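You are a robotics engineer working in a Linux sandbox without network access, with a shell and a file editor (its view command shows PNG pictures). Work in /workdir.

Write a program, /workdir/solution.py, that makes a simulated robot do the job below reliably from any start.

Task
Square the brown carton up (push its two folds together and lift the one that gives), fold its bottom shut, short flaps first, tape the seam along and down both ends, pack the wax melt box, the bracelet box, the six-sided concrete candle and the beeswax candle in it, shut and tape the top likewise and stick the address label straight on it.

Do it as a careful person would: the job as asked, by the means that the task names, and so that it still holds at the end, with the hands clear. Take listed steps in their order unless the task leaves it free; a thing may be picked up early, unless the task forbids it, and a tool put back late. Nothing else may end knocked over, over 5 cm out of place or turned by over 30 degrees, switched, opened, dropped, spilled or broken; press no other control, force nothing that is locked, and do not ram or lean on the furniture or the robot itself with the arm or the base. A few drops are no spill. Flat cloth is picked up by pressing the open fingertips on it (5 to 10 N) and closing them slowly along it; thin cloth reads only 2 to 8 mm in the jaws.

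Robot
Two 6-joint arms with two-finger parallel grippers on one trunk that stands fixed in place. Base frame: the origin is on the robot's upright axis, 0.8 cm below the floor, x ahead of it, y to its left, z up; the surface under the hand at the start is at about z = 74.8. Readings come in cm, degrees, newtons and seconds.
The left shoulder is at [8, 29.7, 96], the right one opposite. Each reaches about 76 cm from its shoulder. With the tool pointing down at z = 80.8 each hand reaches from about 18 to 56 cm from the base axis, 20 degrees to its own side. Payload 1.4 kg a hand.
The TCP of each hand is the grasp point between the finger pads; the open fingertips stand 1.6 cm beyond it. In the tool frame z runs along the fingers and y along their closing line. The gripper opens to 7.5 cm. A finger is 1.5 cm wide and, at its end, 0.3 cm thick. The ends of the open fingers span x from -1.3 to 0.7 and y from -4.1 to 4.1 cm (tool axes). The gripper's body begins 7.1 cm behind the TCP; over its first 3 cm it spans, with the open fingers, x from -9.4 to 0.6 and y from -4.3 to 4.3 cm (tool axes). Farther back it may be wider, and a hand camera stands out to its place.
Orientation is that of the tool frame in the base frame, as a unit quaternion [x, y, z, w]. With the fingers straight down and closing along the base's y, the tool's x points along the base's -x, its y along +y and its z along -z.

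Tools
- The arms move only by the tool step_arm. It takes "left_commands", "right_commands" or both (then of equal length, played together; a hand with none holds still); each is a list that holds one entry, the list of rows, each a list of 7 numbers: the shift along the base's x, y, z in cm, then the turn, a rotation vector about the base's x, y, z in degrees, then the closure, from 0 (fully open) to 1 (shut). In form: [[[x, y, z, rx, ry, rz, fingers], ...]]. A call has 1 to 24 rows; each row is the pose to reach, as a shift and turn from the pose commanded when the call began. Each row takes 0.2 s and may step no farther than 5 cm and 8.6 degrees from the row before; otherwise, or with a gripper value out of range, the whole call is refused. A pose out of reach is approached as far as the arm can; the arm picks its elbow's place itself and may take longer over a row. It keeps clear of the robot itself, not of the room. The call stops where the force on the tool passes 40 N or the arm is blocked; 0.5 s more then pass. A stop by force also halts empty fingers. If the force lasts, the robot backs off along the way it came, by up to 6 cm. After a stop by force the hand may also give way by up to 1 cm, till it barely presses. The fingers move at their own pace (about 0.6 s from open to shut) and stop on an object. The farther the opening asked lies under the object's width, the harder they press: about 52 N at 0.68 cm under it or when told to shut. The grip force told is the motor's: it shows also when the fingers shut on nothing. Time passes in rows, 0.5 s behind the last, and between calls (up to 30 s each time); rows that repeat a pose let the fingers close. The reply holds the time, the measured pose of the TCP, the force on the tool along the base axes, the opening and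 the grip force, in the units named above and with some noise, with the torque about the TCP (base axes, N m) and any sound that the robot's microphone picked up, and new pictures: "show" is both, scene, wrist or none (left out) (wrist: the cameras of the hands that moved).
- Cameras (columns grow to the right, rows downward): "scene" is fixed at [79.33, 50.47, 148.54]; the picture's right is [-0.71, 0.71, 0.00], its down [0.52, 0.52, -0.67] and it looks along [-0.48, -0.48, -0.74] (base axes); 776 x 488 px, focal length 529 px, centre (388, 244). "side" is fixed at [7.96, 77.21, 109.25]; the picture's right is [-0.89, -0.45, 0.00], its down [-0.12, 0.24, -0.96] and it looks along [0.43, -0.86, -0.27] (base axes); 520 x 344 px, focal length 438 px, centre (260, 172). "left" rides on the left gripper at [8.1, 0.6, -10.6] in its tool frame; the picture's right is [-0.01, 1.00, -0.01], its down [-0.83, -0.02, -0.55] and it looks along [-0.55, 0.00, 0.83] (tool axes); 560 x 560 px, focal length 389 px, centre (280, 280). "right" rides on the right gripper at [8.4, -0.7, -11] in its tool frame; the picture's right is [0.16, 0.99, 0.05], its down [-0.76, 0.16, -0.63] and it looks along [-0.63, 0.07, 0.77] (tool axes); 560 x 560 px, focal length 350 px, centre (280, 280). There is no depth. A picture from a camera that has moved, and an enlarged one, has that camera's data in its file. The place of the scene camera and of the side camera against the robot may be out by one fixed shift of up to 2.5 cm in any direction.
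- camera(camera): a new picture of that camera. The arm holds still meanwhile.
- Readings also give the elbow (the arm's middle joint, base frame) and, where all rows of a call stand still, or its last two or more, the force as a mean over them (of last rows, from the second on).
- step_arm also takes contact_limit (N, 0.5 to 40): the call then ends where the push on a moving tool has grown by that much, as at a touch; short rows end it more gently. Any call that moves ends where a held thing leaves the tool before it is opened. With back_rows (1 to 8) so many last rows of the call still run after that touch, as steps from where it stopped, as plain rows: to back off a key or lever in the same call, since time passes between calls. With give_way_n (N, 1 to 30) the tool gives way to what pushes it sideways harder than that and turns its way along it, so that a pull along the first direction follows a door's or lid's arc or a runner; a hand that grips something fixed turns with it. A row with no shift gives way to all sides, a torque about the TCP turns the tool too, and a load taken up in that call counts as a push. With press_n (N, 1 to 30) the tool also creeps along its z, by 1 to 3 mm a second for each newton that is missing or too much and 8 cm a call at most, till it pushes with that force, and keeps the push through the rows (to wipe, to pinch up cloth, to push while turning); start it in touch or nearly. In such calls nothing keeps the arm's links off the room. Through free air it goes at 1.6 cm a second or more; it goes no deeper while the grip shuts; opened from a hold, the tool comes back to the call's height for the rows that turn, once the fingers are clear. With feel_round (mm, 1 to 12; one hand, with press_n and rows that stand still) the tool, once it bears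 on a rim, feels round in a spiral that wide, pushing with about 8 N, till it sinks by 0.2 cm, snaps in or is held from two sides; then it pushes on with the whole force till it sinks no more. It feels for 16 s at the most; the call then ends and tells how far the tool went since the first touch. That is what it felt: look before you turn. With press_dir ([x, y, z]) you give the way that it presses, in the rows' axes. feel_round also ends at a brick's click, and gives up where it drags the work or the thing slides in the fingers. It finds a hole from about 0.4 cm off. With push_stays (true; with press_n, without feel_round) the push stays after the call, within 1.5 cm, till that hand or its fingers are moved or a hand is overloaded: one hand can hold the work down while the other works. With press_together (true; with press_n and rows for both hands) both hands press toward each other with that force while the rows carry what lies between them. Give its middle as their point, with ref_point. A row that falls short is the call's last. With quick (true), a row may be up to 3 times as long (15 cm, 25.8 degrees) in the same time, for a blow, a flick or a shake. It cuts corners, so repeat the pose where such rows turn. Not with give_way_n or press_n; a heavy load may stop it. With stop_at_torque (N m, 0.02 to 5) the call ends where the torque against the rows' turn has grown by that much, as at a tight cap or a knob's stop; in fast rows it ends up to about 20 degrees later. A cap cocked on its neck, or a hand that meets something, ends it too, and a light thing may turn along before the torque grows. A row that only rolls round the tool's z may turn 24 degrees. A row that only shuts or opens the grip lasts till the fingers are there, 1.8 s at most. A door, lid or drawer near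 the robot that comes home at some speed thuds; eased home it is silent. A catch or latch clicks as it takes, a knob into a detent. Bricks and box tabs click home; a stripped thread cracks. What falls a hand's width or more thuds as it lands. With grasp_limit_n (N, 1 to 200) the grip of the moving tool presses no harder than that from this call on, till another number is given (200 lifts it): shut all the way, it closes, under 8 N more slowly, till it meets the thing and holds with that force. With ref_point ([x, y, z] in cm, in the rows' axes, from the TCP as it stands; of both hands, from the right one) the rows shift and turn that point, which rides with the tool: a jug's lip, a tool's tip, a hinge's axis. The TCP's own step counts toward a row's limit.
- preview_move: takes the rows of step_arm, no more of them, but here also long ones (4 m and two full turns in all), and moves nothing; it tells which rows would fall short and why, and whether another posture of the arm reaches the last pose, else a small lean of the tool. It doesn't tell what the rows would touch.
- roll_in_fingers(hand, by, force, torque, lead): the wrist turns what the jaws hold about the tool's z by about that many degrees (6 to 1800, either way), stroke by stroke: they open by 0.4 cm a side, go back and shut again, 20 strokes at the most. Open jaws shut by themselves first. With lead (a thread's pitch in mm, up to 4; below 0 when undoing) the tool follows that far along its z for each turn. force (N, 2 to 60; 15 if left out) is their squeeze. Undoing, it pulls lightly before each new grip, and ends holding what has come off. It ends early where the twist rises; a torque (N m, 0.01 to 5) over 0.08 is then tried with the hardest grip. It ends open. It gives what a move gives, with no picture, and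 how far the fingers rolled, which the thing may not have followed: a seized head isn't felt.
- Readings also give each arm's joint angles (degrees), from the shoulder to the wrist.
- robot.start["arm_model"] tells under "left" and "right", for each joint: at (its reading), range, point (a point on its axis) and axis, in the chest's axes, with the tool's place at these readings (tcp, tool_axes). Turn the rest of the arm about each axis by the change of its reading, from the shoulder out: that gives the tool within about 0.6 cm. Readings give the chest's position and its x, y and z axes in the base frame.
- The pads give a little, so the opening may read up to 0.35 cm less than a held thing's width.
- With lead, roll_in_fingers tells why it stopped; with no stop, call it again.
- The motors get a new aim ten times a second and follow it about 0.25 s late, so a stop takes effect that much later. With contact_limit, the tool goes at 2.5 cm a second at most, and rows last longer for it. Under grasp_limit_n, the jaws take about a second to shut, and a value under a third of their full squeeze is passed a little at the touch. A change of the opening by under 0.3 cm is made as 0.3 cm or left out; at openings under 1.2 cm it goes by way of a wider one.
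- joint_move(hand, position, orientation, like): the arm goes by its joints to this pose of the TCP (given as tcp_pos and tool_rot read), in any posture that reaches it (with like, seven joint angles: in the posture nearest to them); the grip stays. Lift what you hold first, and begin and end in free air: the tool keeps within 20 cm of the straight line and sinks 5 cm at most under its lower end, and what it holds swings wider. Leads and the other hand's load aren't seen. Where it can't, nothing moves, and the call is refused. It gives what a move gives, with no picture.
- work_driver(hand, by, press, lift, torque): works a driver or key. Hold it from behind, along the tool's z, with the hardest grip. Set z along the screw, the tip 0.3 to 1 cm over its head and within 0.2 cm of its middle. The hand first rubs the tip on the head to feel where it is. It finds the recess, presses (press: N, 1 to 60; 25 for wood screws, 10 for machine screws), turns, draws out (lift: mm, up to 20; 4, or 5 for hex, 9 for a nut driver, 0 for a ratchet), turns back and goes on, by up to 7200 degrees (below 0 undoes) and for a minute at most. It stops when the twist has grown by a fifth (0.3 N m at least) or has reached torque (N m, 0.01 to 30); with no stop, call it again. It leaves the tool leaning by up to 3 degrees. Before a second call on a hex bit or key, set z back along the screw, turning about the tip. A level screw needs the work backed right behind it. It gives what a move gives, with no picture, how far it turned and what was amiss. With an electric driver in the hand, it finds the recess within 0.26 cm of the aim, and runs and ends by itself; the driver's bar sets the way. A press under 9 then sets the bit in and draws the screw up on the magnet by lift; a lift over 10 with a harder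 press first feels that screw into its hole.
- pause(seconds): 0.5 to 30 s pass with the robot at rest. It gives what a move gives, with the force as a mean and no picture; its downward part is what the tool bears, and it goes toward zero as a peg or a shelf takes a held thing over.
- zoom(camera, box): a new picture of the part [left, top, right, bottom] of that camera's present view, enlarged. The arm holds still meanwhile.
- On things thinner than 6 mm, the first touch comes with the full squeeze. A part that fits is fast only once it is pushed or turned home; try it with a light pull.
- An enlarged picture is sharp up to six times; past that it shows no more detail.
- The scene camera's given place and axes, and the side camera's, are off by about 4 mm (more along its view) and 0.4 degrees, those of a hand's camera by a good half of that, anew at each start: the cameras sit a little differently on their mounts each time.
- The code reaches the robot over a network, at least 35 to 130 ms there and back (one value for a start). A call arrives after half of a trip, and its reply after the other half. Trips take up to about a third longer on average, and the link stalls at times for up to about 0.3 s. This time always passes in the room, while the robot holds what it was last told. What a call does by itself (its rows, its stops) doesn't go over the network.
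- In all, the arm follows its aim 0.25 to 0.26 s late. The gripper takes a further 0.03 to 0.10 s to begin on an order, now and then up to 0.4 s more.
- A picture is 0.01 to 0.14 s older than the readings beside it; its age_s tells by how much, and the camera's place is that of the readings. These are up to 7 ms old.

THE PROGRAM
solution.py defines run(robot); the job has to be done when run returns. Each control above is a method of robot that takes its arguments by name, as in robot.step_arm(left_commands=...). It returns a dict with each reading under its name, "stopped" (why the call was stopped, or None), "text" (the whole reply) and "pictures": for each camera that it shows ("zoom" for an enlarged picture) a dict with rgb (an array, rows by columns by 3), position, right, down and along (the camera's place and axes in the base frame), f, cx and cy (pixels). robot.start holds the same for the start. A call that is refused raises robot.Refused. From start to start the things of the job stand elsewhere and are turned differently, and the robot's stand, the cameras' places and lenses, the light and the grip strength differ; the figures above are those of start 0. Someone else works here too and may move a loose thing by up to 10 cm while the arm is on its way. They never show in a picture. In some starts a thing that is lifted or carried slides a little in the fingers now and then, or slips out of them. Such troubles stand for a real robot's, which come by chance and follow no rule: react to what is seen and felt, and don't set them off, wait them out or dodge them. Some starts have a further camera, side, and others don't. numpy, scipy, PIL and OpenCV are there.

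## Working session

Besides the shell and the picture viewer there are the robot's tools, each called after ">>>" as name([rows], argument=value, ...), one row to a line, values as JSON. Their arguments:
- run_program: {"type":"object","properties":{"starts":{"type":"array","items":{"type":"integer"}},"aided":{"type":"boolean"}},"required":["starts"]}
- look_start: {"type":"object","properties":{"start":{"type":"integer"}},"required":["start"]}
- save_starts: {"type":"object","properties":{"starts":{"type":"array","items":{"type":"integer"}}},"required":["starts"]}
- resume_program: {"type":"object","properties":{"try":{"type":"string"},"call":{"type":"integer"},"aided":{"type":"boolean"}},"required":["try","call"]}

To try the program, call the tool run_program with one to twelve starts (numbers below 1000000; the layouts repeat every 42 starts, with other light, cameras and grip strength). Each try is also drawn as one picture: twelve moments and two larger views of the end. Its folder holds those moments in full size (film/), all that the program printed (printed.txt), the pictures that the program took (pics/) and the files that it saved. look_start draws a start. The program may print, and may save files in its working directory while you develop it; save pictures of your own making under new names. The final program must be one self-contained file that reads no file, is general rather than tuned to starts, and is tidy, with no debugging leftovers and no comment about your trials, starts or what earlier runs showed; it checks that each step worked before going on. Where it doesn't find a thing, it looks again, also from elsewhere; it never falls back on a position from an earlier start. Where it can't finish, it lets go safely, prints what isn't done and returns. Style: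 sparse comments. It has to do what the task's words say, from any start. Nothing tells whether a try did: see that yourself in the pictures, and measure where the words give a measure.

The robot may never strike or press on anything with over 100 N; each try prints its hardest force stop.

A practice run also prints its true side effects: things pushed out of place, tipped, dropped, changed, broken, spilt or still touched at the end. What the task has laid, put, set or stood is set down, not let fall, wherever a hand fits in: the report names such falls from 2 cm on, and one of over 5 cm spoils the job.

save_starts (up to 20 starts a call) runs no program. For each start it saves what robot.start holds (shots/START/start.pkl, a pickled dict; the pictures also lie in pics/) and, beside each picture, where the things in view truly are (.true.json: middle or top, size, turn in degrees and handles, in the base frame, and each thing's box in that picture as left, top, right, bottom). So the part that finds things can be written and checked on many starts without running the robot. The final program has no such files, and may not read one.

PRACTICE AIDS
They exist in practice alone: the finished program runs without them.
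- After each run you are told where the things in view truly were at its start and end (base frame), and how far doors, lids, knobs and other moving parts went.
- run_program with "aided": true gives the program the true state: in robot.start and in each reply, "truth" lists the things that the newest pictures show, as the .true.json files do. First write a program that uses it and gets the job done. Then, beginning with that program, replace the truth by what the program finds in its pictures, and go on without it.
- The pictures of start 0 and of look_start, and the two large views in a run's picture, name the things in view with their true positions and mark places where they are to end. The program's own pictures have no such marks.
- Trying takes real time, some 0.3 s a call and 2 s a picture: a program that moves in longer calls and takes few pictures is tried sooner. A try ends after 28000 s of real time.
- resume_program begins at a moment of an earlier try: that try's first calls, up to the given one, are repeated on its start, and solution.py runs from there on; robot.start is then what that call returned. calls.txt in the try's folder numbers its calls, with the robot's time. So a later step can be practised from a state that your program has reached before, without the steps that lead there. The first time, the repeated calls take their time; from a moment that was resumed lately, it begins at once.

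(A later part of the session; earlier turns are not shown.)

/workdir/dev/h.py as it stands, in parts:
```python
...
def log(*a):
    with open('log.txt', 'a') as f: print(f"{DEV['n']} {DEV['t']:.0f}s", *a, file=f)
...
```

>>> run_program(starts=[2,4,6,9], aided=true)

```text
start 2: the program ran to its end; ended at 166 s after 102 calls; force stops 1, the hardest at 54 N; side effects: parcel tape gun is still touched; picture: runs/061_start2/film.png
truly, at the start (base frame, cm): brown carton middle [47.5, 6.8, 74.3], turned -91.0 degrees; wax melt box middle [50.8, 45.7, 75.5], turned -172.0 degrees; brown carton inside top [42.8, 7.0, 82.0], turned -91.0 degrees; bracelet box middle [61.2, 30.7, 75.7], turned -45.0 degrees; six-sided concrete candle middle [49.0, 27.1, 76.3], turned 179.0 degrees; beeswax candle middle [38.6, 22.5, 78.0], turned 14.0 degrees; address label middle [51.1, -45.8, 81.6], turned -73.0 degrees; brown carton back bottom flap middle [38.0, -7.9, 75.2], turned to 0.0 degrees (shut 90.0, open 0.0); brown carton right bottom flap middle [38.3, -10.9, 74.6], turned to -0.0 degrees (shut 90.0, open 0.0); brown carton front bottom flap middle [38.4, 7.1, 74.3], turned to 0.0 degrees (shut 90.0, open 0.0); brown carton left bottom flap middle [38.8, 10.1, 75.0], turned to 0.0 degrees (shut 90.0, open 0.0); brown carton back wall middle [47.1, -8.1, 75.2], turned to 178.0 degrees (shut 90.0, open 0.0); brown carton right wall middle [47.0, -11.2, 74.6], turned to 2.0 degrees (shut 90.0, open 0.0); brown carton left wall middle [47.6, 9.8, 75.0], turned to 2.0 degrees (shut 90.0, open 0.0); brown carton back top flap middle [56.3, -8.4, 75.2], turned to 0.0 degrees (shut 90.0, open 0.0); brown carton right top flap middle [55.8, -11.4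, 74.6], turned to -0.0 degrees (shut 90.0, open 0.0)
truly, at the end (base frame, cm): brown carton middle [47.5, 6.8, 74.3], turned -91.0 degrees; wax melt box middle [50.8, 45.7, 75.5], turned -172.0 degrees; brown carton inside top [42.8, 7.0, 82.0], turned -91.0 degrees; bracelet box middle [61.2, 30.7, 75.7], turned -45.0 degrees; six-sided concrete candle middle [40.0, 25.9, 76.3], turned -180.0 degrees; beeswax candle middle [40.2, 35.9, 78.0], turned 44.0 degrees; address label middle [51.1, -45.8, 81.7], turned -73.0 degrees; red tape gun middle [42.0, -43.6, 84.5], turned -96.0 degrees; label feeder middle [53.6, -45.0, 77.9], turned -73.0 degrees; brown carton right bottom flap middle [38.3, -10.9, 74.6], turned to -0.0 degrees (shut 90.0, open 0.0); brown carton right wall middle [47.0, -11.2, 74.6], turned to 2.0 degrees (shut 90.0, open 0.0); brown carton back bottom flap middle [38.0, -7.9, 75.2], turned to 0.0 degrees (shut 90.0, open 0.0); brown carton back wall middle [47.1, -8.1, 75.2], turned to 178.0 degrees (shut 90.0, open 0.0); brown carton right top flap middle [55.8, -11.4, 74.6], turned to -0.0 degrees (shut 90.0, open 0.0); brown carton back top flap middle [56.3, -8.4, 75.2], turned to 0.0 degrees (shut 90.0, open 0.0); brown carton left bottom flap middle [38.8, 10.1, 75.0], turned to 0.0 degrees (shut 90.0, open 0.0)
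truly, parts that move: brown carton back bottom flap turns from 90 (shut) to 0 (open) degrees: 0 at the start, 0 to 0 on the way, 0 at the end; brown carton right bottom flap turns from 90 (shut) to 0 (open) degrees: -0 at the start, -0 to -0 on the way, -0 at the end; brown carton front bottom flap turns from 90 (shut) to 0 (open) degrees: 0 at the start, 0 to 0 on the way, 0 at the end; brown carton left bottom flap turns from 90 (shut) to 0 (open) degrees: 0 at the start, 0 to 0 on the way, 0 at the end; brown carton back wall turns from 90 (shut) to 0 (open) degrees: 178 at the start, 178 to 178 on the way, 178 at the end; brown carton right wall turns from 90 (shut) to 0 (open) degrees: 2 at the start, 2 to 2 on the way, 2 at the end; brown carton left wall turns from 90 (shut) to 0 (open) degrees: 2 at the start, 2 to 2 on the way, 2 at the end; brown carton back top flap turns from 90 (shut) to 0 (open) degrees: 0 at the start, 0 to 0 on the way, 0 at the end
FAILED 1 make_room Failed('stopped in row 6 (right hand): the force on the tool passed its limit at 54 N (the readings are from after the stop); the commanded pose is now the measured one')
cpu 27 s, 408 MB

start 4: the program ran to its end; ended at 435 s after 216 calls; force stops 0; side effects: none; picture: runs/061_start4/film.png
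truly, at the start (base frame, cm): brown carton middle [32.8, -1.2, 73.5], turned -21.0 degrees; wax melt box middle [56.1, 17.3, 74.7], turned -142.0 degrees; brown carton inside top [31.2, -5.6, 81.2], turned -21.0 degrees; bracelet box middle [40.9, 39.7, 74.9], turned 81.0 degrees; six-sided concrete candle middle [35.9, 27.2, 75.6], turned 175.0 degrees; beeswax candle middle [43.7, 21.1, 77.4], turned -52.0 degrees; address label middle [58.9, -39.5, 80.9], turned -96.0 degrees; brown carton left bottom flap middle [26.9, -8.2, 74.2], turned to 0.0 degrees (shut 90.0, open 0.0); brown carton front bottom flap middle [29.6, -9.7, 73.5], turned to 0.0 degrees (shut 90.0, open 0.0); brown carton left wall middle [30.0, -0.1, 74.2], turned to 2.0 degrees (shut 90.0, open 0.0); brown carton left top flap middle [33.2, 8.1, 74.2], turned to 0.0 degrees (shut 90.0, open 0.0); brown carton back bottom flap middle [43.6, -15.0, 74.4], turned to 0.0 degrees (shut 90.0, open 0.0); brown carton front top flap middle [36.1, 7.4, 73.5], turned to 0.0 degrees (shut 90.0, open 0.0); brown carton back wall middle [46.8, -6.5, 74.4], turned to 178.0 degrees (shut 90.0, open 0.0); brown carton right bottom flap middle [46.5, -15.7, 73.8], turned to -0.0 degrees (shut 90.0, open 0.0); red tape gun middle [39.9, -28.6, 76.2], turned -52.0 degrees
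truly, at the end (base frame, cm): brown carton middle [51.4, -3.2, 86.2], turned -165.0 degrees; wax melt box middle [53.9, 41.6, 74.7], turned -90.0 degrees; brown carton inside top [53.4, -10.6, 90.9], turned -165.0 degrees; bracelet box middle [40.9, 39.7, 74.9], turned 81.0 degrees; six-sided concrete candle middle [35.9, 27.2, 75.6], turned 175.0 degrees; beeswax candle middle [34.1, 49.6, 77.4], turned -7.0 degrees; address label middle [58.9, -39.5, 80.9], turned -96.0 degrees; brown carton front top flap middle [51.4, -3.2, 77.1], turned to 0.3 degrees (shut 90.0, open 0.0); brown carton front bottom flap middle [51.5, -3.5, 95.4], turned to 5.7 degrees (shut 90.0, open 0.0); brown carton right wall middle [43.4, -13.3, 86.2], turned to 91.9 degrees (shut 90.0, open 0.0); brown carton right bottom flap middle [47.0, -12.2, 90.9], turned to 93.5 degrees (shut 90.0, open 0.0); brown carton right top flap middle [43.4, -13.2, 77.5], turned to 1.4 degrees (shut 90.0, open 0.0); brown carton back bottom flap middle [55.2, -15.0, 93.9], turned to 51.2 degrees (shut 90.0, open 0.0); brown carton left bottom flap middle [60.3, -8.9, 91.2], turned to 89.6 degrees (shut 90.0, open 0.0); brown carton back wall middle [55.9, -17.9, 86.2], turned to 88.1 degrees (shut 90.0, open 0.0); brown carton left wall middle [64.0, -7.8, 86.2], turned to 91.9 degrees (shut 90.0, open 0.0)
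truly, parts that move: brown carton left bottom flap turns from 90 (shut) to 0 (open) degrees: 0 at the start, 0 to 148.9 on the way, 89.6 at the end; brown carton front bottom flap turns from 90 (shut) to 0 (open) degrees: 0 at the start, 0 to 5.7 on the way, 5.7 at the end; brown carton left wall turns from 90 (shut) to 0 (open) degrees: 2 at the start, 2 to 133 on the way, 91.9 at the end; brown carton left top flap turns from 90 (shut) to 0 (open) degrees: 0 at the start, 0 to 1.7 on the way, 1.3 at the end; brown carton back bottom flap turns from 90 (shut) to 0 (open) degrees: 0 at the start, -12.6 to 90.3 on the way, 51.2 at the end; brown carton front top flap turns from 90 (shut) to 0 (open) degrees: 0 at the start, 0 to 5.2 on the way, 0.3 at the end; brown carton back wall turns from 90 (shut) to 0 (open) degrees: 178 at the start, 47 to 178 on the way, 88.1 at the end; brown carton right bottom flap turns from 90 (shut) to 0 (open) degrees: -0 at the start, -0.1 to 154.9 on the way, 93.5 at the end
FAILED 5 fold_long_flaps Failed('the long flaps are not shut')
cpu 36 s, 346 MB

start 6: the program ran to its end; ended at 432 s after 192 calls; force stops 0; side effects: parcel carton front bottom is still touched; parcel tape gun is still touched; picture: runs/061_start6/film.png
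truly, at the start (base frame, cm): brown carton middle [53.4, 17.7, 74.9], turned -100.0 degrees; wax melt box middle [59.7, 49.2, 76.1], turned -142.0 degrees; brown carton inside top [48.7, 18.5, 82.5], turned -100.0 degrees; bracelet box middle [45.2, 54.6, 76.3], turned -43.0 degrees; six-sided concrete candle middle [54.9, 34.6, 76.7], turned -73.0 degrees; beeswax candle middle [36.1, 41.5, 78.2], turned -71.0 degrees; address label middle [63.5, -34.0, 82.2], turned -105.0 degrees; brown carton back bottom flap middle [41.9, 4.5, 75.8], turned to 0.0 degrees (shut 90.0, open 0.0); brown carton back wall middle [50.9, 3.0, 75.8], turned to 178.0 degrees (shut 90.0, open 0.0); brown carton front bottom flap middle [44.4, 19.3, 74.9], turned to 0.0 degrees (shut 90.0, open 0.0); brown carton left bottom flap middle [45.3, 22.2, 75.5], turned to 0.0 degrees (shut 90.0, open 0.0); red tape gun middle [55.9, -17.5, 77.6], turned 45.0 degrees; brown carton back top flap middle [59.9, 1.4, 75.8], turned to 0.0 degrees (shut 90.0, open 0.0); brown carton left wall middle [53.9, 20.7, 75.5], turned to 2.0 degrees (shut 90.0, open 0.0)
truly, at the end (base frame, cm): brown carton middle [45.7, 0.3, 87.6], turned -150.0 degrees; wax melt box middle [59.7, 49.2, 76.1], turned -142.0 degrees; brown carton inside top [49.6, -6.5, 92.1], turned -150.0 degrees; bracelet box middle [45.2, 54.6, 76.3], turned -43.0 degrees; six-sided concrete candle middle [46.2, 39.6, 76.7], turned -60.0 degrees; beeswax candle middle [36.1, 41.5, 78.2], turned -71.0 degrees; address label middle [63.5, -34.0, 82.2], turned -105.0 degrees; brown carton front bottom flap middle [47.7, -3.1, 92.8], turned to 90.6 degrees (shut 90.0, open 0.0); red tape gun middle [32.9, -16.3, 105.6], turned 22.0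 degrees; brown carton left bottom flap middle [55.5, -3.0, 92.0], turned to 95.3 degrees (shut 90.0, open 0.0); brown carton right bottom flap middle [43.6, -10.0, 91.9], turned to 96.6 degrees (shut 90.0, open 0.0); brown carton back bottom flap middle [52.1, -11.1, 95.4], turned to 41.8 degrees (shut 90.0, open 0.0); brown carton left wall middle [58.7, -1.1, 87.4], turned to 89.1 degrees (shut 90.0, open 0.0); brown carton right wall middle [40.3, -11.8, 87.4], turned to 89.1 degrees (shut 90.0, open 0.0); brown carton back wall middle [53.3, -13.1, 87.2], turned to 90.9 degrees (shut 90.0, open 0.0); brown carton front top flap middle [45.6, 0.6, 78.5], turned to -1.5 degrees (shut 90.0, open 0.0)
truly, parts that move: brown carton back bottom flap turns from 90 (shut) to 0 (open) degrees: 0 at the start, -12.9 to 90.5 on the way, 41.8 at the end; brown carton back wall turns from 90 (shut) to 0 (open) degrees: 178 at the start, 45 to 178 on the way, 90.9 at the end; brown carton front bottom flap turns from 90 (shut) to 0 (open) degrees: 0 at the start, 0 to 90.8 on the way, 90.6 at the end; brown carton left bottom flap turns from 90 (shut) to 0 (open) degrees: 0 at the start, 0 to 148 on the way, 95.3 at the end; brown carton back top flap turns from 90 (shut) to 0 (open) degrees: 0 at the start, 0 to 17 on the way, 17 at the end; brown carton left wall turns from 90 (shut) to 0 (open) degrees: 2 at the start, 2 to 135 on the way, 89.1 at the end; brown carton left top flap turns from 90 (shut) to 0 (open) degrees: 0 at the start, 0 to 1.8 on the way, 1.2 at the end; brown carton front top flap turns from 90 (shut) to 0 (open) degrees: 0 at the start, -1.6 to 5.8 on the way, -1.5 at the end
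FAILED 6 tape Failed('right hand out of reach, approached as far as the arm can: row 7 (row 7: joint 4 at its end (1 is at the shoulder); short by 1.1 cm and 1.0 degrees)')
cpu 32 s, 346 MB

start 9: the program ran to its end; ended at 472 s after 215 calls; force stops 0; side effects: parcel tape gun is still touched; parcel carton front bottom is still touched; picture: runs/061_start9/film.png
truly, at the start (base frame, cm): brown carton middle [43.0, 7.0, 74.9], turned -70.0 degrees; wax melt box middle [62.6, 1.8, 76.1], turned -70.0 degrees; brown carton inside top [38.5, 5.4, 82.6], turned -70.0 degrees; bracelet box middle [53.8, 33.3, 76.3], turned 1.0 degrees; six-sided concrete candle middle [37.2, 28.0, 76.9], turned -33.0 degrees; beeswax candle middle [49.3, 48.1, 78.5], turned -72.0 degrees; address label middle [59.9, -46.1, 82.2], turned -49.0 degrees; brown carton back bottom flap middle [39.5, -10.2, 75.8], turned to 0.0 degrees (shut 90.0, open 0.0); brown carton front bottom flap middle [34.4, 3.9, 74.9], turned to 0.0 degrees (shut 90.0, open 0.0); brown carton left bottom flap middle [33.7, 6.8, 75.5], turned to 0.0 degrees (shut 90.0, open 0.0); brown carton right bottom flap middle [40.9, -12.9, 75.1], turned to -0.0 degrees (shut 90.0, open 0.0); brown carton back wall middle [48.1, -7.1, 75.8], turned to 178.0 degrees (shut 90.0, open 0.0); brown carton left wall middle [41.9, 9.8, 75.5], turned to 2.0 degrees (shut 90.0, open 0.0); red tape gun middle [50.5, -25.9, 77.6], turned 37.0 degrees; brown carton back top flap middle [56.7, -4.0, 75.8], turned to 0.0 degrees (shut 90.0, open 0.0); brown carton front top flap middle [51.6, 10.1, 74.9], turned to 0.0 degrees (shut 90.0, open 0.0)
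truly, at the end (base frame, cm): brown carton middle [30.1, 10.6, 87.6], turned -173.0 degrees; wax melt box middle [57.9, 30.3, 76.1], turned -74.0 degrees; brown carton inside top [31.0, 3.0, 92.3], turned -173.0 degrees; bracelet box middle [38.0, 43.9, 76.3], turned -45.0 degrees; six-sided concrete candle middle [37.2, 28.0, 76.9], turned -33.0 degrees; beeswax candle middle [49.3, 48.1, 78.5], turned -72.0 degrees; address label middle [59.9, -46.1, 82.2], turned -49.0 degrees; brown carton left wall middle [41.3, 4.3, 87.6], turned to 87.4 degrees (shut 90.0, open 0.0); brown carton left bottom flap middle [37.5, 4.0, 92.5], turned to 90.6 degrees (shut 90.0, open 0.0); red tape gun middle [30.3, -14.5, 105.2], turned 31.0 degrees; brown carton left top flap middle [41.2, 4.3, 78.9], turned to 1.1 degrees (shut 90.0, open 0.0); brown carton front bottom flap middle [30.5, 7.6, 95.2], turned to 52.9 degrees (shut 90.0, open 0.0); brown carton back bottom flap middle [31.0, -1.7, 95.2], turned to 53.4 degrees (shut 90.0, open 0.0); brown carton back wall middle [31.4, -4.7, 87.6], turned to 92.6 degrees (shut 90.0, open 0.0); brown carton right bottom flap middle [23.9, 1.9, 92.3], turned to 92.9 degrees (shut 90.0, open 0.0); brown carton front top flap middle [30.1, 10.5, 78.5], turned to 1.7 degrees (shut 90.0, open 0.0)
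truly, parts that move: brown carton back bottom flap turns from 90 (shut) to 0 (open) degrees: 0 at the start, -13.5 to 90.6 on the way, 53.4 at the end; brown carton front bottom flap turns from 90 (shut) to 0 (open) degrees: 0 at the start, 0 to 90.3 on the way, 52.9 at the end; brown carton left bottom flap turns from 90 (shut) to 0 (open) degrees: 0 at the start, 0 to 148.9 on the way, 90.6 at the end; brown carton right bottom flap turns from 90 (shut) to 0 (open) degrees: -0 at the start, -0 to 154 on the way, 92.9 at the end; brown carton back wall turns from 90 (shut) to 0 (open) degrees: 178 at the start, 45 to 178 on the way, 92.6 at the end; brown carton left wall turns from 90 (shut) to 0 (open) degrees: 2 at the start, 2 to 135 on the way, 87.4 at the end; brown carton back top flap turns from 90 (shut) to 0 (open) degrees: 0 at the start, 0 to 17.4 on the way, 5.6 at the end; brown carton front top flap turns from 90 (shut) to 0 (open) degrees: 0 at the start, 0 to 6.5 on the way, 1.7 at the end
FAILED 6 tape Failed('right hand out of reach, approached as far as the arm can: row 8 (row 8: joint 4 at its end (1 is at the shoulder); short by 0.7 cm and 1.0 degrees)')
cpu 36 s, 346 MB
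```

```bash
cd /workdir && cat > dev/l.sh <<'E'
#!/bin/bash
# l.sh RUN START FROMSTEP [TOSTEP] [width]
awk "/== $3 /{p=1} /== ${4:-99} /{p=0} p" /workdir/runs/$1_start$2/log.txt | grep -v "^  File\|^    \|^$\|Traceback" | sed 's/  */ /g; s/\[ /[/g; s/ \]/]/g; s/, /,/g' | cut -c1-${5:-210}
E
chmod +x dev/l.sh; dev/l.sh 061 2 1 | grep -v "look:" | cut -c1-150 | tail -22; echo; dev/l.sh 061 4 3 | grep -v "look:"
```

```text
82 129s see concrete candle 0.75 [48.88 27.37 73.86 28.43 0. 0. 1.02] ERR[-0.1 0.3 -0.3] -1 k1.00
83 132s pick:1073 L[48.8 27.7 76.6] F[0 -1 2] w7.05 m32 C[47.5,6.8,74.3] y-91 t0 w2/178 B0,-,0,0 T0,-,0,0 
84 134s take:1044 L[48.9 27.6 76.3] F[-8 2 0] w5.13 m32 C[47.5,6.8,74.3] y-91 t0 w2/178 B0,-,0,0 T0,-,0,0 
85 136s pick:1075 L[48.8 27.6 81.9] F[1 1 -5] w5.13 m27 C[47.5,6.8,74.3] y-91 t0 w2/178 B0,-,0,0 T0,-,0,0 
86 138s put:1104 L[39.8 26.5 81.1] F[6 -1 -4] w5.13 m30 C[47.5,6.8,74.3] y-91 t0 w2/178 B0,-0,0,0 T0,-,0,- 
87 138s inhand concrete candle 0.69 [-0. 0. -0.2 -0.1 0.4 0.] ERR[-0.1 0.2 -0.2] 0 k1.00
88 140s put:1106 L[39.8 26.4 76.6] F[1 -1 -1] w5.13 m39 C[47.5,6.8,74.3] y-91 t0 w2/178 B0,-0,0,0 T0,-,0,- 
89 140s release:1055 L[39.7 26.5 76.5] F[4 -1 -2] w7.13 m39 C[47.5,6.8,74.3] y-91 t0 w2/178 B0,-0,0,0 T0,-,0,- 
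90 142s put:1108 L[40.1 26.3 81.7] F[2 0 -4] w7.13 m38 C[47.5,6.8,74.3] y-91 t0 w2/178 B0,-0,0,0 T0,-,0,- 
91 146s stand_by:733 L[28.2 42.1 101.] F[4 2 2] w7.13 m22 C[47.5,6.8,74.3] y-91 t0 w-/- B0,-0,-,0 T-,-,-,- 
93 148s see tape gun 0.65 [58.05 -27.57 76.76 12.86 0. 0. 1.] ERR[-0. 0. -0.2] -0
93 148s shift tape gun [40. -44. 76.76 270.] flaw 0.0 price 1.4 [44. 47. 28. 28.] 35.0 0.0
94 151s pick:1069 R[53.4 -30.5 80.3] F[5 -1 -1] w5.00 m38 C[47.5,6.8,74.3] y-91 t0 w-/178 B-,-0,-,0 T-,-0,0,0 
95 151s see tape gun 0.6 [58.04 -27.49 76.76 13.11 0. 0. 1.] ERR[-0.1 0.1 -0.2] 0
95 151s see tape gun 0.64 [58.05 -27.53 76.76 12.98 0. 0. 1.] ERR[-0.1 0.1 -0.2] -0
96 154s pick:1073 R[53.5 -30.5 74.9] F[0 0 3] w5.00 m44 C[47.5,6.8,74.3] y-91 t0 w-/178 B-,-0,-,0 T-,-0,0,0 
97 155s take:1044 R[53.5 -30.5 74.8] F[-4 0 3] w2.19 m44 C[47.5,6.8,74.3] y-91 t0 w-/178 B-,-0,-,0 T-,-0,0,0 
98 157s pick:1075 R[54.1 -30.6 81.1] F[7 -1 -7] w2.19 m47 C[47.5,6.8,74.3] y-91 t0 w-/178 B-,-0,-,0 T-,-0,0,0 
100 164s put:1104 R[40.5 -40.2 81.5] F[-4 6 17] w2.19 m28 C[47.5,6.8,74.3] y-91 t0 w-/178 B0,-0,-,0 T-,-0,-,0 
101 164s inhand tape gun 0.56 [0.2 -0. -0. -0. 0.2 0.5] ERR[-0.1 -0.4 -0.4] 0
102 166s put:1106 !!STOP stopped in row 6 (right hand): the force on the tool passed its limit at 54 N (the readings are from after the stop); the com
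<run_path>.Failed: stopped in row 6 (right hand): the force on the tool passed its limit at 54 N (the readings are from after the stop); the commanded

164 308s == 3 stand
165 310s stand_by:733 L[28. 41.7 101.] F[4 2 3] w0.00 m15 C[43.0,9.0,73.5] y-92 t0 w90/90 B0,-0,0,0 T-,-0,-,0 
165 310s site [41. -1. 73.53 85.] flaw 0.0 cost 0.2 [34. 33. 38.] [42. 39. 41. 29. 11.]
167 317s stand:1432 R[30.1 7. 90.8] F[0 0 3] w7.49 m11 C[43.0,9.0,73.5] y-92 t0 w90/90 B0,-0,0,0 T-,-0,-,0 
168 319s stand:1433 R[33.7 10.1 89.4] F[-3 -4 4] w7.49 m19 C[43.0,9.0,73.5] y-92 t0 w90/90 B0,-0,0,0 T-,-0,-,0 
169 322s stand:1434 R[33.8 10.4 89.5] F[-2 -4 1] w2.33 m19 C[43.0,9.0,73.8] y-92 t2 w90/90 B0,-0,0,-1 T-,-0,-,0 
170 323s stand:1435 R[33.7 10.3 90.6] F[0 2 -2] w2.33 m18 C[42.8,9.1,74.2] y-92 t3 w89/91 B0,-0,0,-1 T-,-0,-,0 
171 325s take:1044 R[33.8 10.3 91.4] F[2 2 1] w0.34 m18 C[42.7,9.2,74.1] y-93 t5 w88/92 B0,-0,0,-13 T-,-0,-,0 
172 330s stand:1440 R[48.9 -0.8 98.6] F[-10 -5 -6] w0.31 m20 C[34.4,-0.1,87.8] y-95 t87 w88/92 B0,-0,0,-2 T-,-0,-,0 
173 332s stand:1441 R[48.7 -0.7 96.1] F[4 -1 11] w0.31 m29 C[33.8,-0.2,86.3] y-95 t90 w88/92 B0,-0,0,0 T-,-0,-,0 
174 334s release:1055 R[48.7 -0.8 96.2] F[4 1 2] w4.54 m29 C[33.9,-0.1,86.2] y-95 t90 w88/92 B0,-0,0,-0 T-,-0,-,0 
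175 336s stand:1444 R[48.6 -4.4 101.] F[-7 -2 -5] w4.54 m14 C[33.9,-0.1,86.2] y-95 t90 w88/92 B0,-0,0,-0 T-,-0,-,0 
176 337s == 4 fold_short_flaps
181 342s watch 0.62 [41.2 -1. 73.5 85.2 87.8 0. 1.4 0.2 -0.1 0.] ERR[-0.3 0. 0.1] 0 C[33.9,-0.1,86.2] y-95 t90 w88/92 B0,-0,0,-0 T1,-,1,-
182 346s fold_short_flaps:1475 L[40.4 13.6 99.3] F[1 0 2] w0.00 m7 C[33.9,-0.1,86.2] y-95 t90 w88/92 B0,-0,0,-0 T1,-,1,- 
183 350s fold_short_flaps:1475 R[38.1 -15.6 99.1] F[6 1 2] w0.00 m9 C[33.9,-0.1,86.2] y-95 t90 w88/92 B0,-0,0,-0 T1,-0,-,- 
185 357s fold_short_flaps:1479 L[39.5 7.3 87.5] F[-6 1 0] w0.00 m31 R[38.2 -9.2 87.5] F[-5 0 0] w0.00 m36 C[33.7,-0.1,86.2] y-95 t90 w88/92 B146,153,0,-0 T1,-0,-,- 
187 369s fold_short_flaps:1481 L[40.2 6.1 98.3] F[-3 1 -3] w0.00 m27 R[38.9 -7.7 98.] F[-1 0 -4] w0.00 m33 C[33.9,-0.1,86.2] y-95 t90 w88/92 B90,94,0,-0 T1,-0,-,- 
192 372s watch 0.57 [41.2 -1.1 73.5 84.8 88. 0.2 94.8 -0.1 91.5 0.] ERR[-0.3 -0.1 0.1] -0 C[33.9,-0.1,86.2] y-95 t90 w88/92 B90,94,0,-0 T-,-0,1,-
193 374s == 5 fold_long_flaps
193 374s site [48. -2. 73.53 33.] flaw 0.0 cost 0.3 [32. 10. 36.] [53. 42. 23. 32. 15. 11. 11. 21. 21. 14.]
194 377s stand_by:733 L[27.9 41.7 101.] F[4 1 3] w0.00 m13 C[33.9,-0.1,86.2] y-95 t90 w88/92 B90,94,0,-0 T-,-0,1,- 
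195 380s carry:1493 R[48.8 -3.3 101.6] F[-10 -4 -5] w4.97 m11 C[33.9,-0.1,86.2] y-95 t90 w88/92 B90,94,0,-0 T-,-0,-,1 
196 381s carry:1494 R[48.7 -0.9 95.4] F[6 2 2] w4.97 m28 C[33.9,-0.1,86.2] y-95 t90 w88/92 B90,94,0,-0 T-,-0,-,1 
197 384s take:1044 R[48.9 -0.8 95.5] F[-7 -3 0] w0.29 m28 C[34.1,-0.1,86.3] y-95 t90 w88/92 B90,93,0,-0 T-,-0,-,1 
198 388s carry:1497 R[52.9 -7.6 95.4] F[7 3 3] w0.29 m27 C[44.1,4.7,86.4] y-145 t90 w88/92 B90,93,0,-1 T-,-0,-,1 
201 391s watch 0.54 [48.1 -2. 73.5 34.8 87.4 1.1 98.7 -3.2 91.1 0.] ERR[-0.1 -0.2 -0.1] -0 C[44.1,4.7,86.4] y-145 t90 w88/92 B90,93,0,-0 T-,-0,-,1
202 396s fold_long_flaps:1513 L[40.2 6.3 96.5] F[6 -2 1] w0.00 m19 C[44.1,4.7,86.4] y-145 t90 w88/92 B90,93,0,-0 T-,-,1,1 
204 403s fold_long_flaps:1514 L[44.4 0.1 87.3] F[-2 4 3] w0.00 m19 C[47.3,1.3,86.2] y-147 t87 w87/93 B90,93,5,6 T-,-0,5,- 
205 407s fold_long_flaps:1515 L[40.3 2.9 90.2] F[-4 3 1] w6.77 m9 C[45.2,4.2,86.3] y-147 t89 w87/93 B90,93,6,0 T-,0,1,- 
206 409s let_flap_go:1503 R[53.5 -8.1 95.6] F[1 0 0] w3.98 m53 C[45.2,4.1,86.2] y-147 t90 w87/93 B90,93,6,0 T-,0,1,- 
207 410s let_flap_go:1504 R[51.1 -9.2 101.2] F[0 0 -3] w3.98 m43 C[45.2,4.1,86.2] y-147 t90 w87/93 B90,93,6,0 T-,0,1,- 
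208 415s fold_long_flaps:1519 R[50.8 -13.7 97.3] F[-10 0 -3] w0.00 m16 C[45.2,4.1,86.2] y-147 t90 w87/93 B90,93,6,0 T-,0,1,- 
210 421s fold_long_flaps:1520 R[45.7 -6.5 92.1] F[-6 2 10] w0.00 m24 C[44.3,5.0,86.2] y-145 t90 w-/91 B90,93,6,90 T-,0,1,5 
211 424s fold_long_flaps:1521 L[46.1 -2.1 98.9] F[-6 4 0] w0.00 m13 C[50.6,0.8,87.9] y-161 t98 w-/91 B90,110,5,89 T-,1,0,12 
212 430s fold_long_flaps:1522 L[44.8 -2.1 85.2] F[-1 0 3] w0.00 m30 C[51.4,-3.2,86.2] y-165 t90 w92/88 B90,106,6,79 T-,1,0,- 
213 432s fold_long_flaps:1523 R[48.9 -10.7 101.8] F[-11 0 -4] w0.00 m12 C[51.4,-3.2,86.2] y-165 t90 w92/88 B90,94,6,51 T-,1,0,- 
216 435s watch 0.17 [47.7 -1.7 73.5 33.7 90.8 91.4 90. 92.5 88.4 0.] ERR[0.7 -4.8 0.1] 19 C[51.4,-3.2,86.2] y-165 t90 w92/88 B90,94,6,51 T-,1,0,-
216 435s watch 0.49 [53.1 -10.9 73.5 14.7 91.4 84.4 94.8 64.3 87.5 0.] ERR[-0.4 -0.3 0.1] -0 C[51.4,-3.2,86.2] y-165 t90 w92/88 B90,94,6,51 T-,1,0,-
<run_path>.Failed: the long flaps are not shut
```

View /workdir/runs/061_start2/film.png

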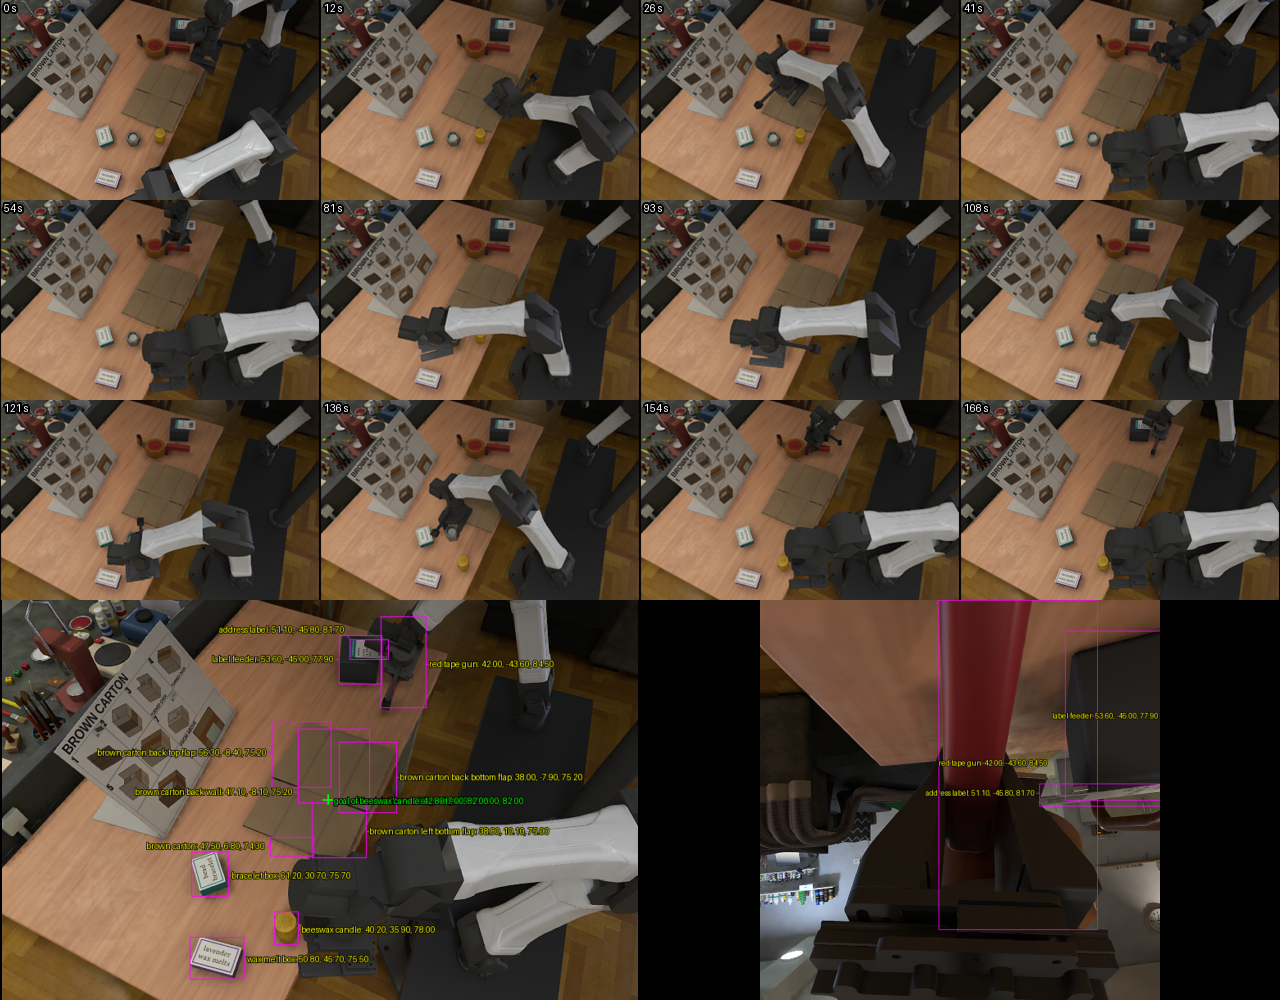

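```bash
cd /workdir && dev/l.sh 061 6 5 | grep -v "look:"; echo; dev/l.sh 061 9 5 | grep -v "look:"; ls runs/061_start4/film runs/061_start4/pics | tail -30
```

```text
146 305s == 5 fold_long_flaps
146 305s site [48. -4. 74.2 30.] flaw 0.0 cost 0.2 [36. 14. 30.] [55. 42. 27. 32. 25. 11. 9. 20. 20. 14.]
147 309s stand_by:733 L[27.7 42. 100.9] F[0 -1 0] w0.00 m13 C[37.6,-1.2,87.6] y-104 t90 w89/91 B89,94,1,0 T-,-0,1,- 
148 312s carry:1493 R[52.6 -6.5 102.1] F[6 2 4] w4.97 m5 C[37.6,-1.2,87.6] y-104 t90 w89/91 B89,94,1,0 T-,-0,-,0 
149 314s carry:1494 R[52.9 -3.8 96.1] F[6 1 2] w4.97 m24 C[37.6,-1.2,87.6] y-104 t90 w89/91 B89,94,1,0 T1,-,-,0 
150 317s take:1044 R[52.8 -3.9 95.9] F[2 0 -2] w0.29 m24 C[37.8,-1.3,87.6] y-104 t90 w89/91 B89,94,1,-1 T-,-0,-,0 
151 321s carry:1497 R[52.3 -10.3 95.8] F[6 1 2] w0.29 m23 C[43.6,2.2,87.6] y-148 t90 w89/91 B89,94,1,-0 T-,-0,-,0 
154 324s watch 0.61 [47.7 -4.3 74.2 31.4 88.9 2.3 89.4 -3.3 89.3 0.] ERR[0.2 0.2 -0.6] 0 C[43.6,2.2,87.6] y-149 t90 w89/91 B89,94,1,-0 T-,-0,-,0
155 328s fold_long_flaps:1513 L[40.4 4.3 97.1] F[5 -1 0] w0.00 m23 C[43.6,2.2,87.6] y-149 t90 w89/91 B89,94,1,-0 T-,-,1,0 
157 336s fold_long_flaps:1514 L[43.8 -2.2 87.8] F[-7 6 1] w0.00 m24 C[46.9,-0.9,87.5] y-150 t86 w87/93 B89,94,6,5 T-,-0,6,- 
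158 340s fold_long_flaps:1515 L[40.3 1. 90.9] F[-3 3 1] w6.73 m13 C[45.0,2.1,87.7] y-149 t88 w87/93 B89,94,6,-1 T-,0,1,- 
159 341s let_flap_go:1503 R[52.9 -10.3 96.2] F[3 1 2] w3.98 m55 C[45.0,1.9,87.6] y-150 t90 w87/93 B89,94,6,-1 T-,0,1,- 
160 342s let_flap_go:1504 R[50.8 -11.4 101.8] F[1 1 -4] w3.98 m44 C[45.0,1.9,87.6] y-150 t90 w87/93 B89,94,6,-1 T-,0,1,- 
161 345s fold_long_flaps:1519 R[49.8 -15.9 98.] F[-4 1 -1] w0.00 m20 C[45.0,1.9,87.6] y-150 t90 w87/93 B89,94,6,-1 T-,0,1,- 
163 352s fold_long_flaps:1520 R[45.2 -8.6 93.] F[-6 2 10] w0.00 m27 C[44.5,3.1,87.6] y-148 t90 w-/91 B90,94,6,90 T-,0,1,5 
164 355s fold_long_flaps:1521 L[45.4 -3.9 98.8] F[-8 10 1] w0.00 m17 C[46.0,0.8,88.2] y-148 t94 w89/91 B92,94,27,90 T-,-0,-,17 
165 360s fold_long_flaps:1522 L[47.3 -6.8 92.2] F[-1 0 16] w0.00 m34 gap1.5 C[46.4,0.7,87.6] y-150 t91 w89/91 B95,94,91,90 T-,0,0,- 
166 363s fold_long_flaps:1523 R[48. -13.2 102.4] F[-10 1 -4] w0.00 m16 C[46.2,1.0,87.6] y-150 t91 w89/91 B96,94,91,53 T-,0,2,- 
169 365s watch 0.5 [50.1 -5.4 74.2 30.5 87.7 92.3 84.3 93.4 90.2 0.] ERR[0.3 0.3 -0.6] 1 C[46.2,1.0,87.6] y-150 t91 w89/91 B96,94,91,53 T-,0,2,-
170 367s == 6 tape
172 370s see tape gun 0.65 [43.93 -36.06 77.1 285.75 0. 0. 1.] ERR[-0.4 -0.1 -0.5] -0
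173 374s pick:1069 R[40.4 -31.7 80.6] F[5 2 -2] w5.02 m20 C[46.2,1.0,87.6] y-150 t91 w89/91 B96,94,91,53 T-,-,2,- 
174 374s see tape gun 0.56 [43.85 -36.27 77.1 285.85 0. 0. 1.] ERR[-0.4 -0.3 -0.5] -0
174 374s see tape gun 0.62 [43.87 -36.15 77.1 285.86 0. 0. 1.] ERR[-0.4 -0.1 -0.5] -0
175 378s pick:1073 R[40.6 -31.8 75.3] F[-1 0 3] w5.02 m29 C[46.2,1.0,87.6] y-150 t91 w89/91 B96,94,91,53 T-,-,2,- 
176 379s take:1044 R[40.6 -31.8 75.4] F[-2 0 3] w2.18 m29 C[46.2,1.0,87.6] y-150 t91 w89/91 B96,94,91,53 T-,-,2,- 
177 380s pick:1075 R[40.7 -31.8 81.] F[0 0 -9] w2.18 m31 C[46.2,1.0,87.6] y-150 t91 w89/91 B96,94,91,53 T-,-,2,- 
179 388s tape:1574 R[50.5 -3.3 113.1] F[-11 0 -9] w2.18 m5 C[46.2,1.0,87.6] y-150 t91 w89/91 B96,94,91,53 T-,-,2,- 
180 388s inhand tape gun 0.45 [0.4 -0.1 0.3 0.1 -1. 0.1] ERR[0.7 0.3 -0.2] -28
181 391s roll:1571 R[52.9 0.1 107.9] F[-11 -2 -9] w2.18 m7 C[46.2,1.0,87.6] y-150 t91 w89/91 B96,94,91,53 T-,-,2,- 
181 391s roller [13.6 -0.2 -2.4] 54 true [13.2 0.1 -2.7] 54 -9 89
182 393s roll:1571 R[52. -0.4 107.4] F[16 4 1] w2.18 m15 C[45.8,0.9,87.6] y-149 t91 w89/91 B96,94,91,60 T-,-,2,- 
182 393s roller [11.8 0.2 -3.3] 56 true [12.3 0.1 -3.3] 55 -9 90
184 400s roll:1571 R[44.5 -6.3 109.6] F[7 0 5] w2.18 m7 gap0.9 C[45.4,0.8,87.6] y-150 t91 w89/91 B99,96,91,42 T-,-,2,- rip
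184 400s roller [5.8 -0. 0.6] 46 true [6.7 0.1 0.8] 45 1 90
185 405s tape:1580 L[46.6 -1.3 92.7] F[0 0 15] w0.00 m39 C[45.4,0.9,87.6] y-150 t91 w89/91 B97,95,91,39 T-,-,3,- 
187 413s roll:1571 R[27.2 -16.4 105.2] F[3 -1 3] w2.18 m8 C[45.3,1.1,87.6] y-150 t91 w89/91 B97,95,91,40 T-,-,4,- snap
187 413s roller [-9.6 0.1 0.6] 28 true [-8.7 -0.3 0.7] 26 2 90
188 417s tape:1582 L[46.8 -0.4 91.7] F[-1 -1 26] w0.00 m19 C[45.4,0.8,87.6] y-150 t91 w89/91 B96,94,91,42 T-,-,2,- 
190 424s roll:1571 R[27. -17.9 99.8] F[0 -1 3] w2.18 m-5 C[45.7,0.3,87.6] y-150 t91 w89/91 B95,94,91,28 T-,-,-2,- 
190 424s roller [-7.9 -2.5 0.2] 11 true [-7. -2.1 0.3] 370 -3 86
191 430s roll:1571 R[33.9 -13. 107.6] F[-5 -2 3] w2.18 m13 gap0.4 C[45.7,0.4,87.6] y-150 t91 w89/91 B96,94,91,28 T-,-,-1,- 
191 430s roller [-5.2 -0.1 -0.2] 41 true [-4.5 -1.8 0.] 40 -7 84
192 432s roll:1571 !!STOP right hand out of reach,approached as far as the arm can: row 7 (row 7: joint 4 at its end (1 is at the shoulder); short by 1.1 cm and 1.0 degrees) R[27.8 -16. 108.2] F[0 0 -4] w2.20 m
<run_path>.Failed: right hand out of reach,approached as far as the arm can: row 7 (row 7: joint 4 at its end (1 is at the shoulder); short by 1.1 cm and 1.0 degrees)

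170 346s == 5 fold_long_flaps
170 346s site [47. -2. 74.67 33.] flaw 0.0 cost 0.2 [30. 9. 33.] [54. 43. 27. 29. 21. 12. 10. 21. 20. 14.]
171 348s stand_by:733 L[28. 41.7 101.] F[3 2 4] w0.00 m14 C[32.5,0.9,87.6] y-94 t90 w89/91 B90,93,1,0 T-,0,1,- 
172 352s carry:1493 R[47.6 -2.1 102.6] F[-8 -2 -4] w4.96 m14 C[32.5,0.9,87.6] y-94 t90 w89/91 B90,93,1,0 T-,0,-,0 
173 353s carry:1494 R[47.4 0.5 96.6] F[3 1 2] w4.96 m31 C[32.5,0.9,87.6] y-94 t90 w89/91 B90,93,1,0 T1,-,-,0 
174 357s take:1044 R[47.6 0.6 96.6] F[8 3 6] w0.28 m31 C[32.3,0.9,87.6] y-94 t90 w89/91 B90,93,1,1 T1,-,-,0 
175 361s carry:1497 R[51.9 -7.5 96.6] F[6 3 5] w0.28 m30 C[42.2,5.0,87.6] y-145 t90 w89/91 B90,93,1,0 T1,-,-,0 
178 364s watch 0.56 [46.3 -1.6 74.7 34.7 89. 0.5 95.5 -0.4 92.1 0.] ERR[-0.2 -0.2 -0.1] -0 C[42.2,5.0,87.6] y-145 t90 w89/91 B90,93,1,0 T1,-,-,0
179 369s fold_long_flaps:1513 L[38.6 6.8 97.8] F[1 1 3] w0.00 m17 C[42.2,5.0,87.6] y-145 t90 w89/91 B90,93,1,0 T-,-,1,0 
181 377s fold_long_flaps:1514 L[42.4 0.3 88.5] F[-2 2 2] w0.00 m17 C[45.6,1.9,87.5] y-147 t88 w87/93 B90,93,2,7 T-,0,6,- 
182 381s fold_long_flaps:1515 L[38.4 3.3 91.3] F[-5 4 1] w6.80 m7 C[43.8,4.6,87.6] y-147 t90 w88/92 B90,93,2,1 T-,0,1,- 
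183 382s let_flap_go:1503 R[52.2 -8. 96.6] F[-2 -1 -2] w3.98 m55 C[43.8,4.6,87.6] y-147 t90 w87/93 B90,93,2,1 T-,0,1,- 
184 383s let_flap_go:1504 R[49.9 -9.3 102.4] F[2 1 -2] w3.98 m43 C[43.8,4.6,87.6] y-147 t90 w87/93 B90,93,2,1 T-,0,1,- 
185 386s fold_long_flaps:1519 R[48.9 -13.1 98.4] F[-9 1 -3] w0.00 m20 C[43.8,4.6,87.6] y-147 t90 w87/93 B90,93,2,1 T-,0,1,- 
187 393s fold_long_flaps:1520 R[43.8 -6.1 93.3] F[-6 2 9] w0.00 m27 C[42.8,5.9,87.6] y-145 t90 w-/91 B90,93,2,90 T-,0,0,4 
188 396s fold_long_flaps:1521 L[44.2 -1.3 99.5] F[-5 7 1] w0.00 m11 C[44.4,3.7,88.1] y-145 t93 w89/91 B91,93,29,90 T-,0,-,17 
189 401s fold_long_flaps:1522 L[46. -3.9 92.5] F[1 -1 15] w0.00 m26 gap1.8 C[44.3,4.5,87.6] y-147 t91 w89/91 B93,95,90,91 T-,0,3,- 
190 404s fold_long_flaps:1523 R[47. -10.4 102.9] F[-10 0 -4] w0.00 m16 C[44.3,4.5,87.6] y-147 t91 w89/91 B93,96,90,91 T-,0,3,- 
193 407s watch 0.55 [48.3 -2.7 74.7 33.1 89.1 90.4 95.5 90.3 101. 0.] ERR[-0.1 -0.7 -0.1] 0 C[44.3,4.5,87.6] y-147 t91 w89/91 B93,96,90,91 T-,0,3,-
194 409s == 6 tape
196 412s see tape gun 0.69 [55.92 -28.22 77.57 15.51 0. 0. 1.] ERR[-0.5 -0.4 -0.] -0
197 416s pick:1069 R[51.3 -31.3 80.8] F[6 -1 -2] w5.01 m18 C[44.3,4.5,87.6] y-147 t91 w89/91 B93,96,90,91 T-,-,3,- 
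198 416s see tape gun 0.57 [55.91 -28.22 77.57 15.76 0. 0. 1.] ERR[-0.5 -0.4 -0.] -0
198 416s see tape gun 0.65 [55.91 -28.23 77.57 15.61 0. 0. 1.] ERR[-0.5 -0.4 -0.] -0
199 419s pick:1073 R[51.6 -31.3 75.8] F[0 0 2] w5.01 m28 C[44.3,4.5,87.6] y-147 t91 w89/91 B93,96,90,91 T-,-,3,- 
200 420s take:1044 R[51.6 -31.3 75.8] F[-5 1 3] w2.18 m28 C[44.3,4.5,87.6] y-147 t91 w89/91 B93,96,90,91 T-,-,3,- 
201 422s pick:1075 R[52.1 -31.5 82.] F[4 -1 -8] w2.18 m31 C[44.3,4.5,87.6] y-147 t91 w89/91 B93,96,90,91 T-,-,3,- 
202 428s tape:1574 R[48.5 -0.6 113.1] F[7 0 -1] w2.18 m9 C[44.3,4.5,87.6] y-147 t91 w89/91 B93,96,90,91 T-,-,3,- 
203 428s inhand tape gun 0.48 [0.1 0. 0. -0.1 0.6 -0.] ERR[0.1 -0.1 0.5] -31
204 431s roll:1571 R[51. 2.7 108.] F[-13 -4 -8] w2.18 m12 C[44.3,4.5,87.6] y-147 t91 w89/91 B93,96,90,91 T-,-,3,- rip,snap
204 431s roller [13.6 -0.1 -2.4] 54 true [12.7 -0.4 -3.] 55 -9 89
205 433s roll:1571 R[50.2 2.3 107.6] F[15 6 1] w2.18 m19 C[43.6,4.3,87.6] y-146 t91 w89/91 B93,96,90,91 T-,-,3,- 
205 433s roller [12. 0.2 -3.2] 56 true [12.3 -0.7 -3.6] 56 -10 90
207 440s roll:1571 R[44. -4.2 108.2] F[2 4 -8] w2.18 m12 gap2.0 C[39.5,2.2,87.6] y-148 t90 w89/91 B93,96,89,91 T1,-,-,- rip,rip
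207 440s roller [6.6 -2.1 -0.7] 46 true [11.9 -2.3 -1.] 45 -4 86
208 445s tape:1580 L[44.3 1.3 92.9] F[-3 -1 14] w0.00 m31 C[32.6,5.8,87.6] y-149 t90 w87/93 B91,93,80,90 T1,-,-,7 
210 452s roll:1571 R[25.4 -15.6 103.] F[2 -1 -3] w2.18 m17 C[30.5,10.2,87.6] y-175 t90 w87/93 B91,93,90,53 T1,-,-,6 snap
210 452s roller [-12.9 -0.9 -4.2] 37 true [5.7 -13.1 -4.8] 37 26 87
211 457s tape:1582 L[43. 3.6 90.2] F[-6 3 -2] w0.00 m25 C[30.1,10.6,87.6] y-173 t90 w87/93 B91,93,53,53 T1,-,2,- 
213 464s roll:1571 R[24.9 -16.6 98.5] F[-4 2 -4] w2.18 m3 C[30.1,10.6,87.6] y-173 t90 w87/93 B91,93,53,53 T1,-,2,- 
213 464s roller [-10.3 -1.3 -4.] 20 true [8. -13.1 -4.5] 20 25 86
214 469s roll:1571 R[32.3 -11.7 105.9] F[-5 0 -6] w2.18 m16 gap0.8 C[30.1,10.6,87.6] y-173 t90 w87/93 B91,93,53,53 T1,-,2,- 
214 469s roller [-7.8 -1.3 -3.4] 48 true [9.9 -12. -4.] 48 24 86
215 471s roll:1571 !!STOP right hand out of reach,approached as far as the arm can: row 8 (row 8: joint 4 at its end (1 is at the shoulder); short by 0.7 cm and 1.0 degrees) R[25.3 -15.5 108.4] F[1 1 -7] w2.18 
<run_path>.Failed: right hand out of reach,approached as far as the arm can: row 8 (row 8: joint 4 at its end (1 is at the shoulder); short by 0.7 cm and 1.0 degrees)
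178_right.json
178_right.png
179_zoom.json
179_zoom.png
191_left.json
191_left.png
194_right.json
194_right.png
195_zoom.json
195_zoom.png
212_left.json
212_left.png
214_right.json
214_right.png
215_zoom.json
215_zoom.png
224_left.json
224_left.png
226_right.json
226_right.png
227_zoom.json
227_zoom.png
236_left.json
236_left.png
237_zoom.json
237_zoom.png
253_right.json
253_right.png
254_zoom.json
254_zoom.png
```

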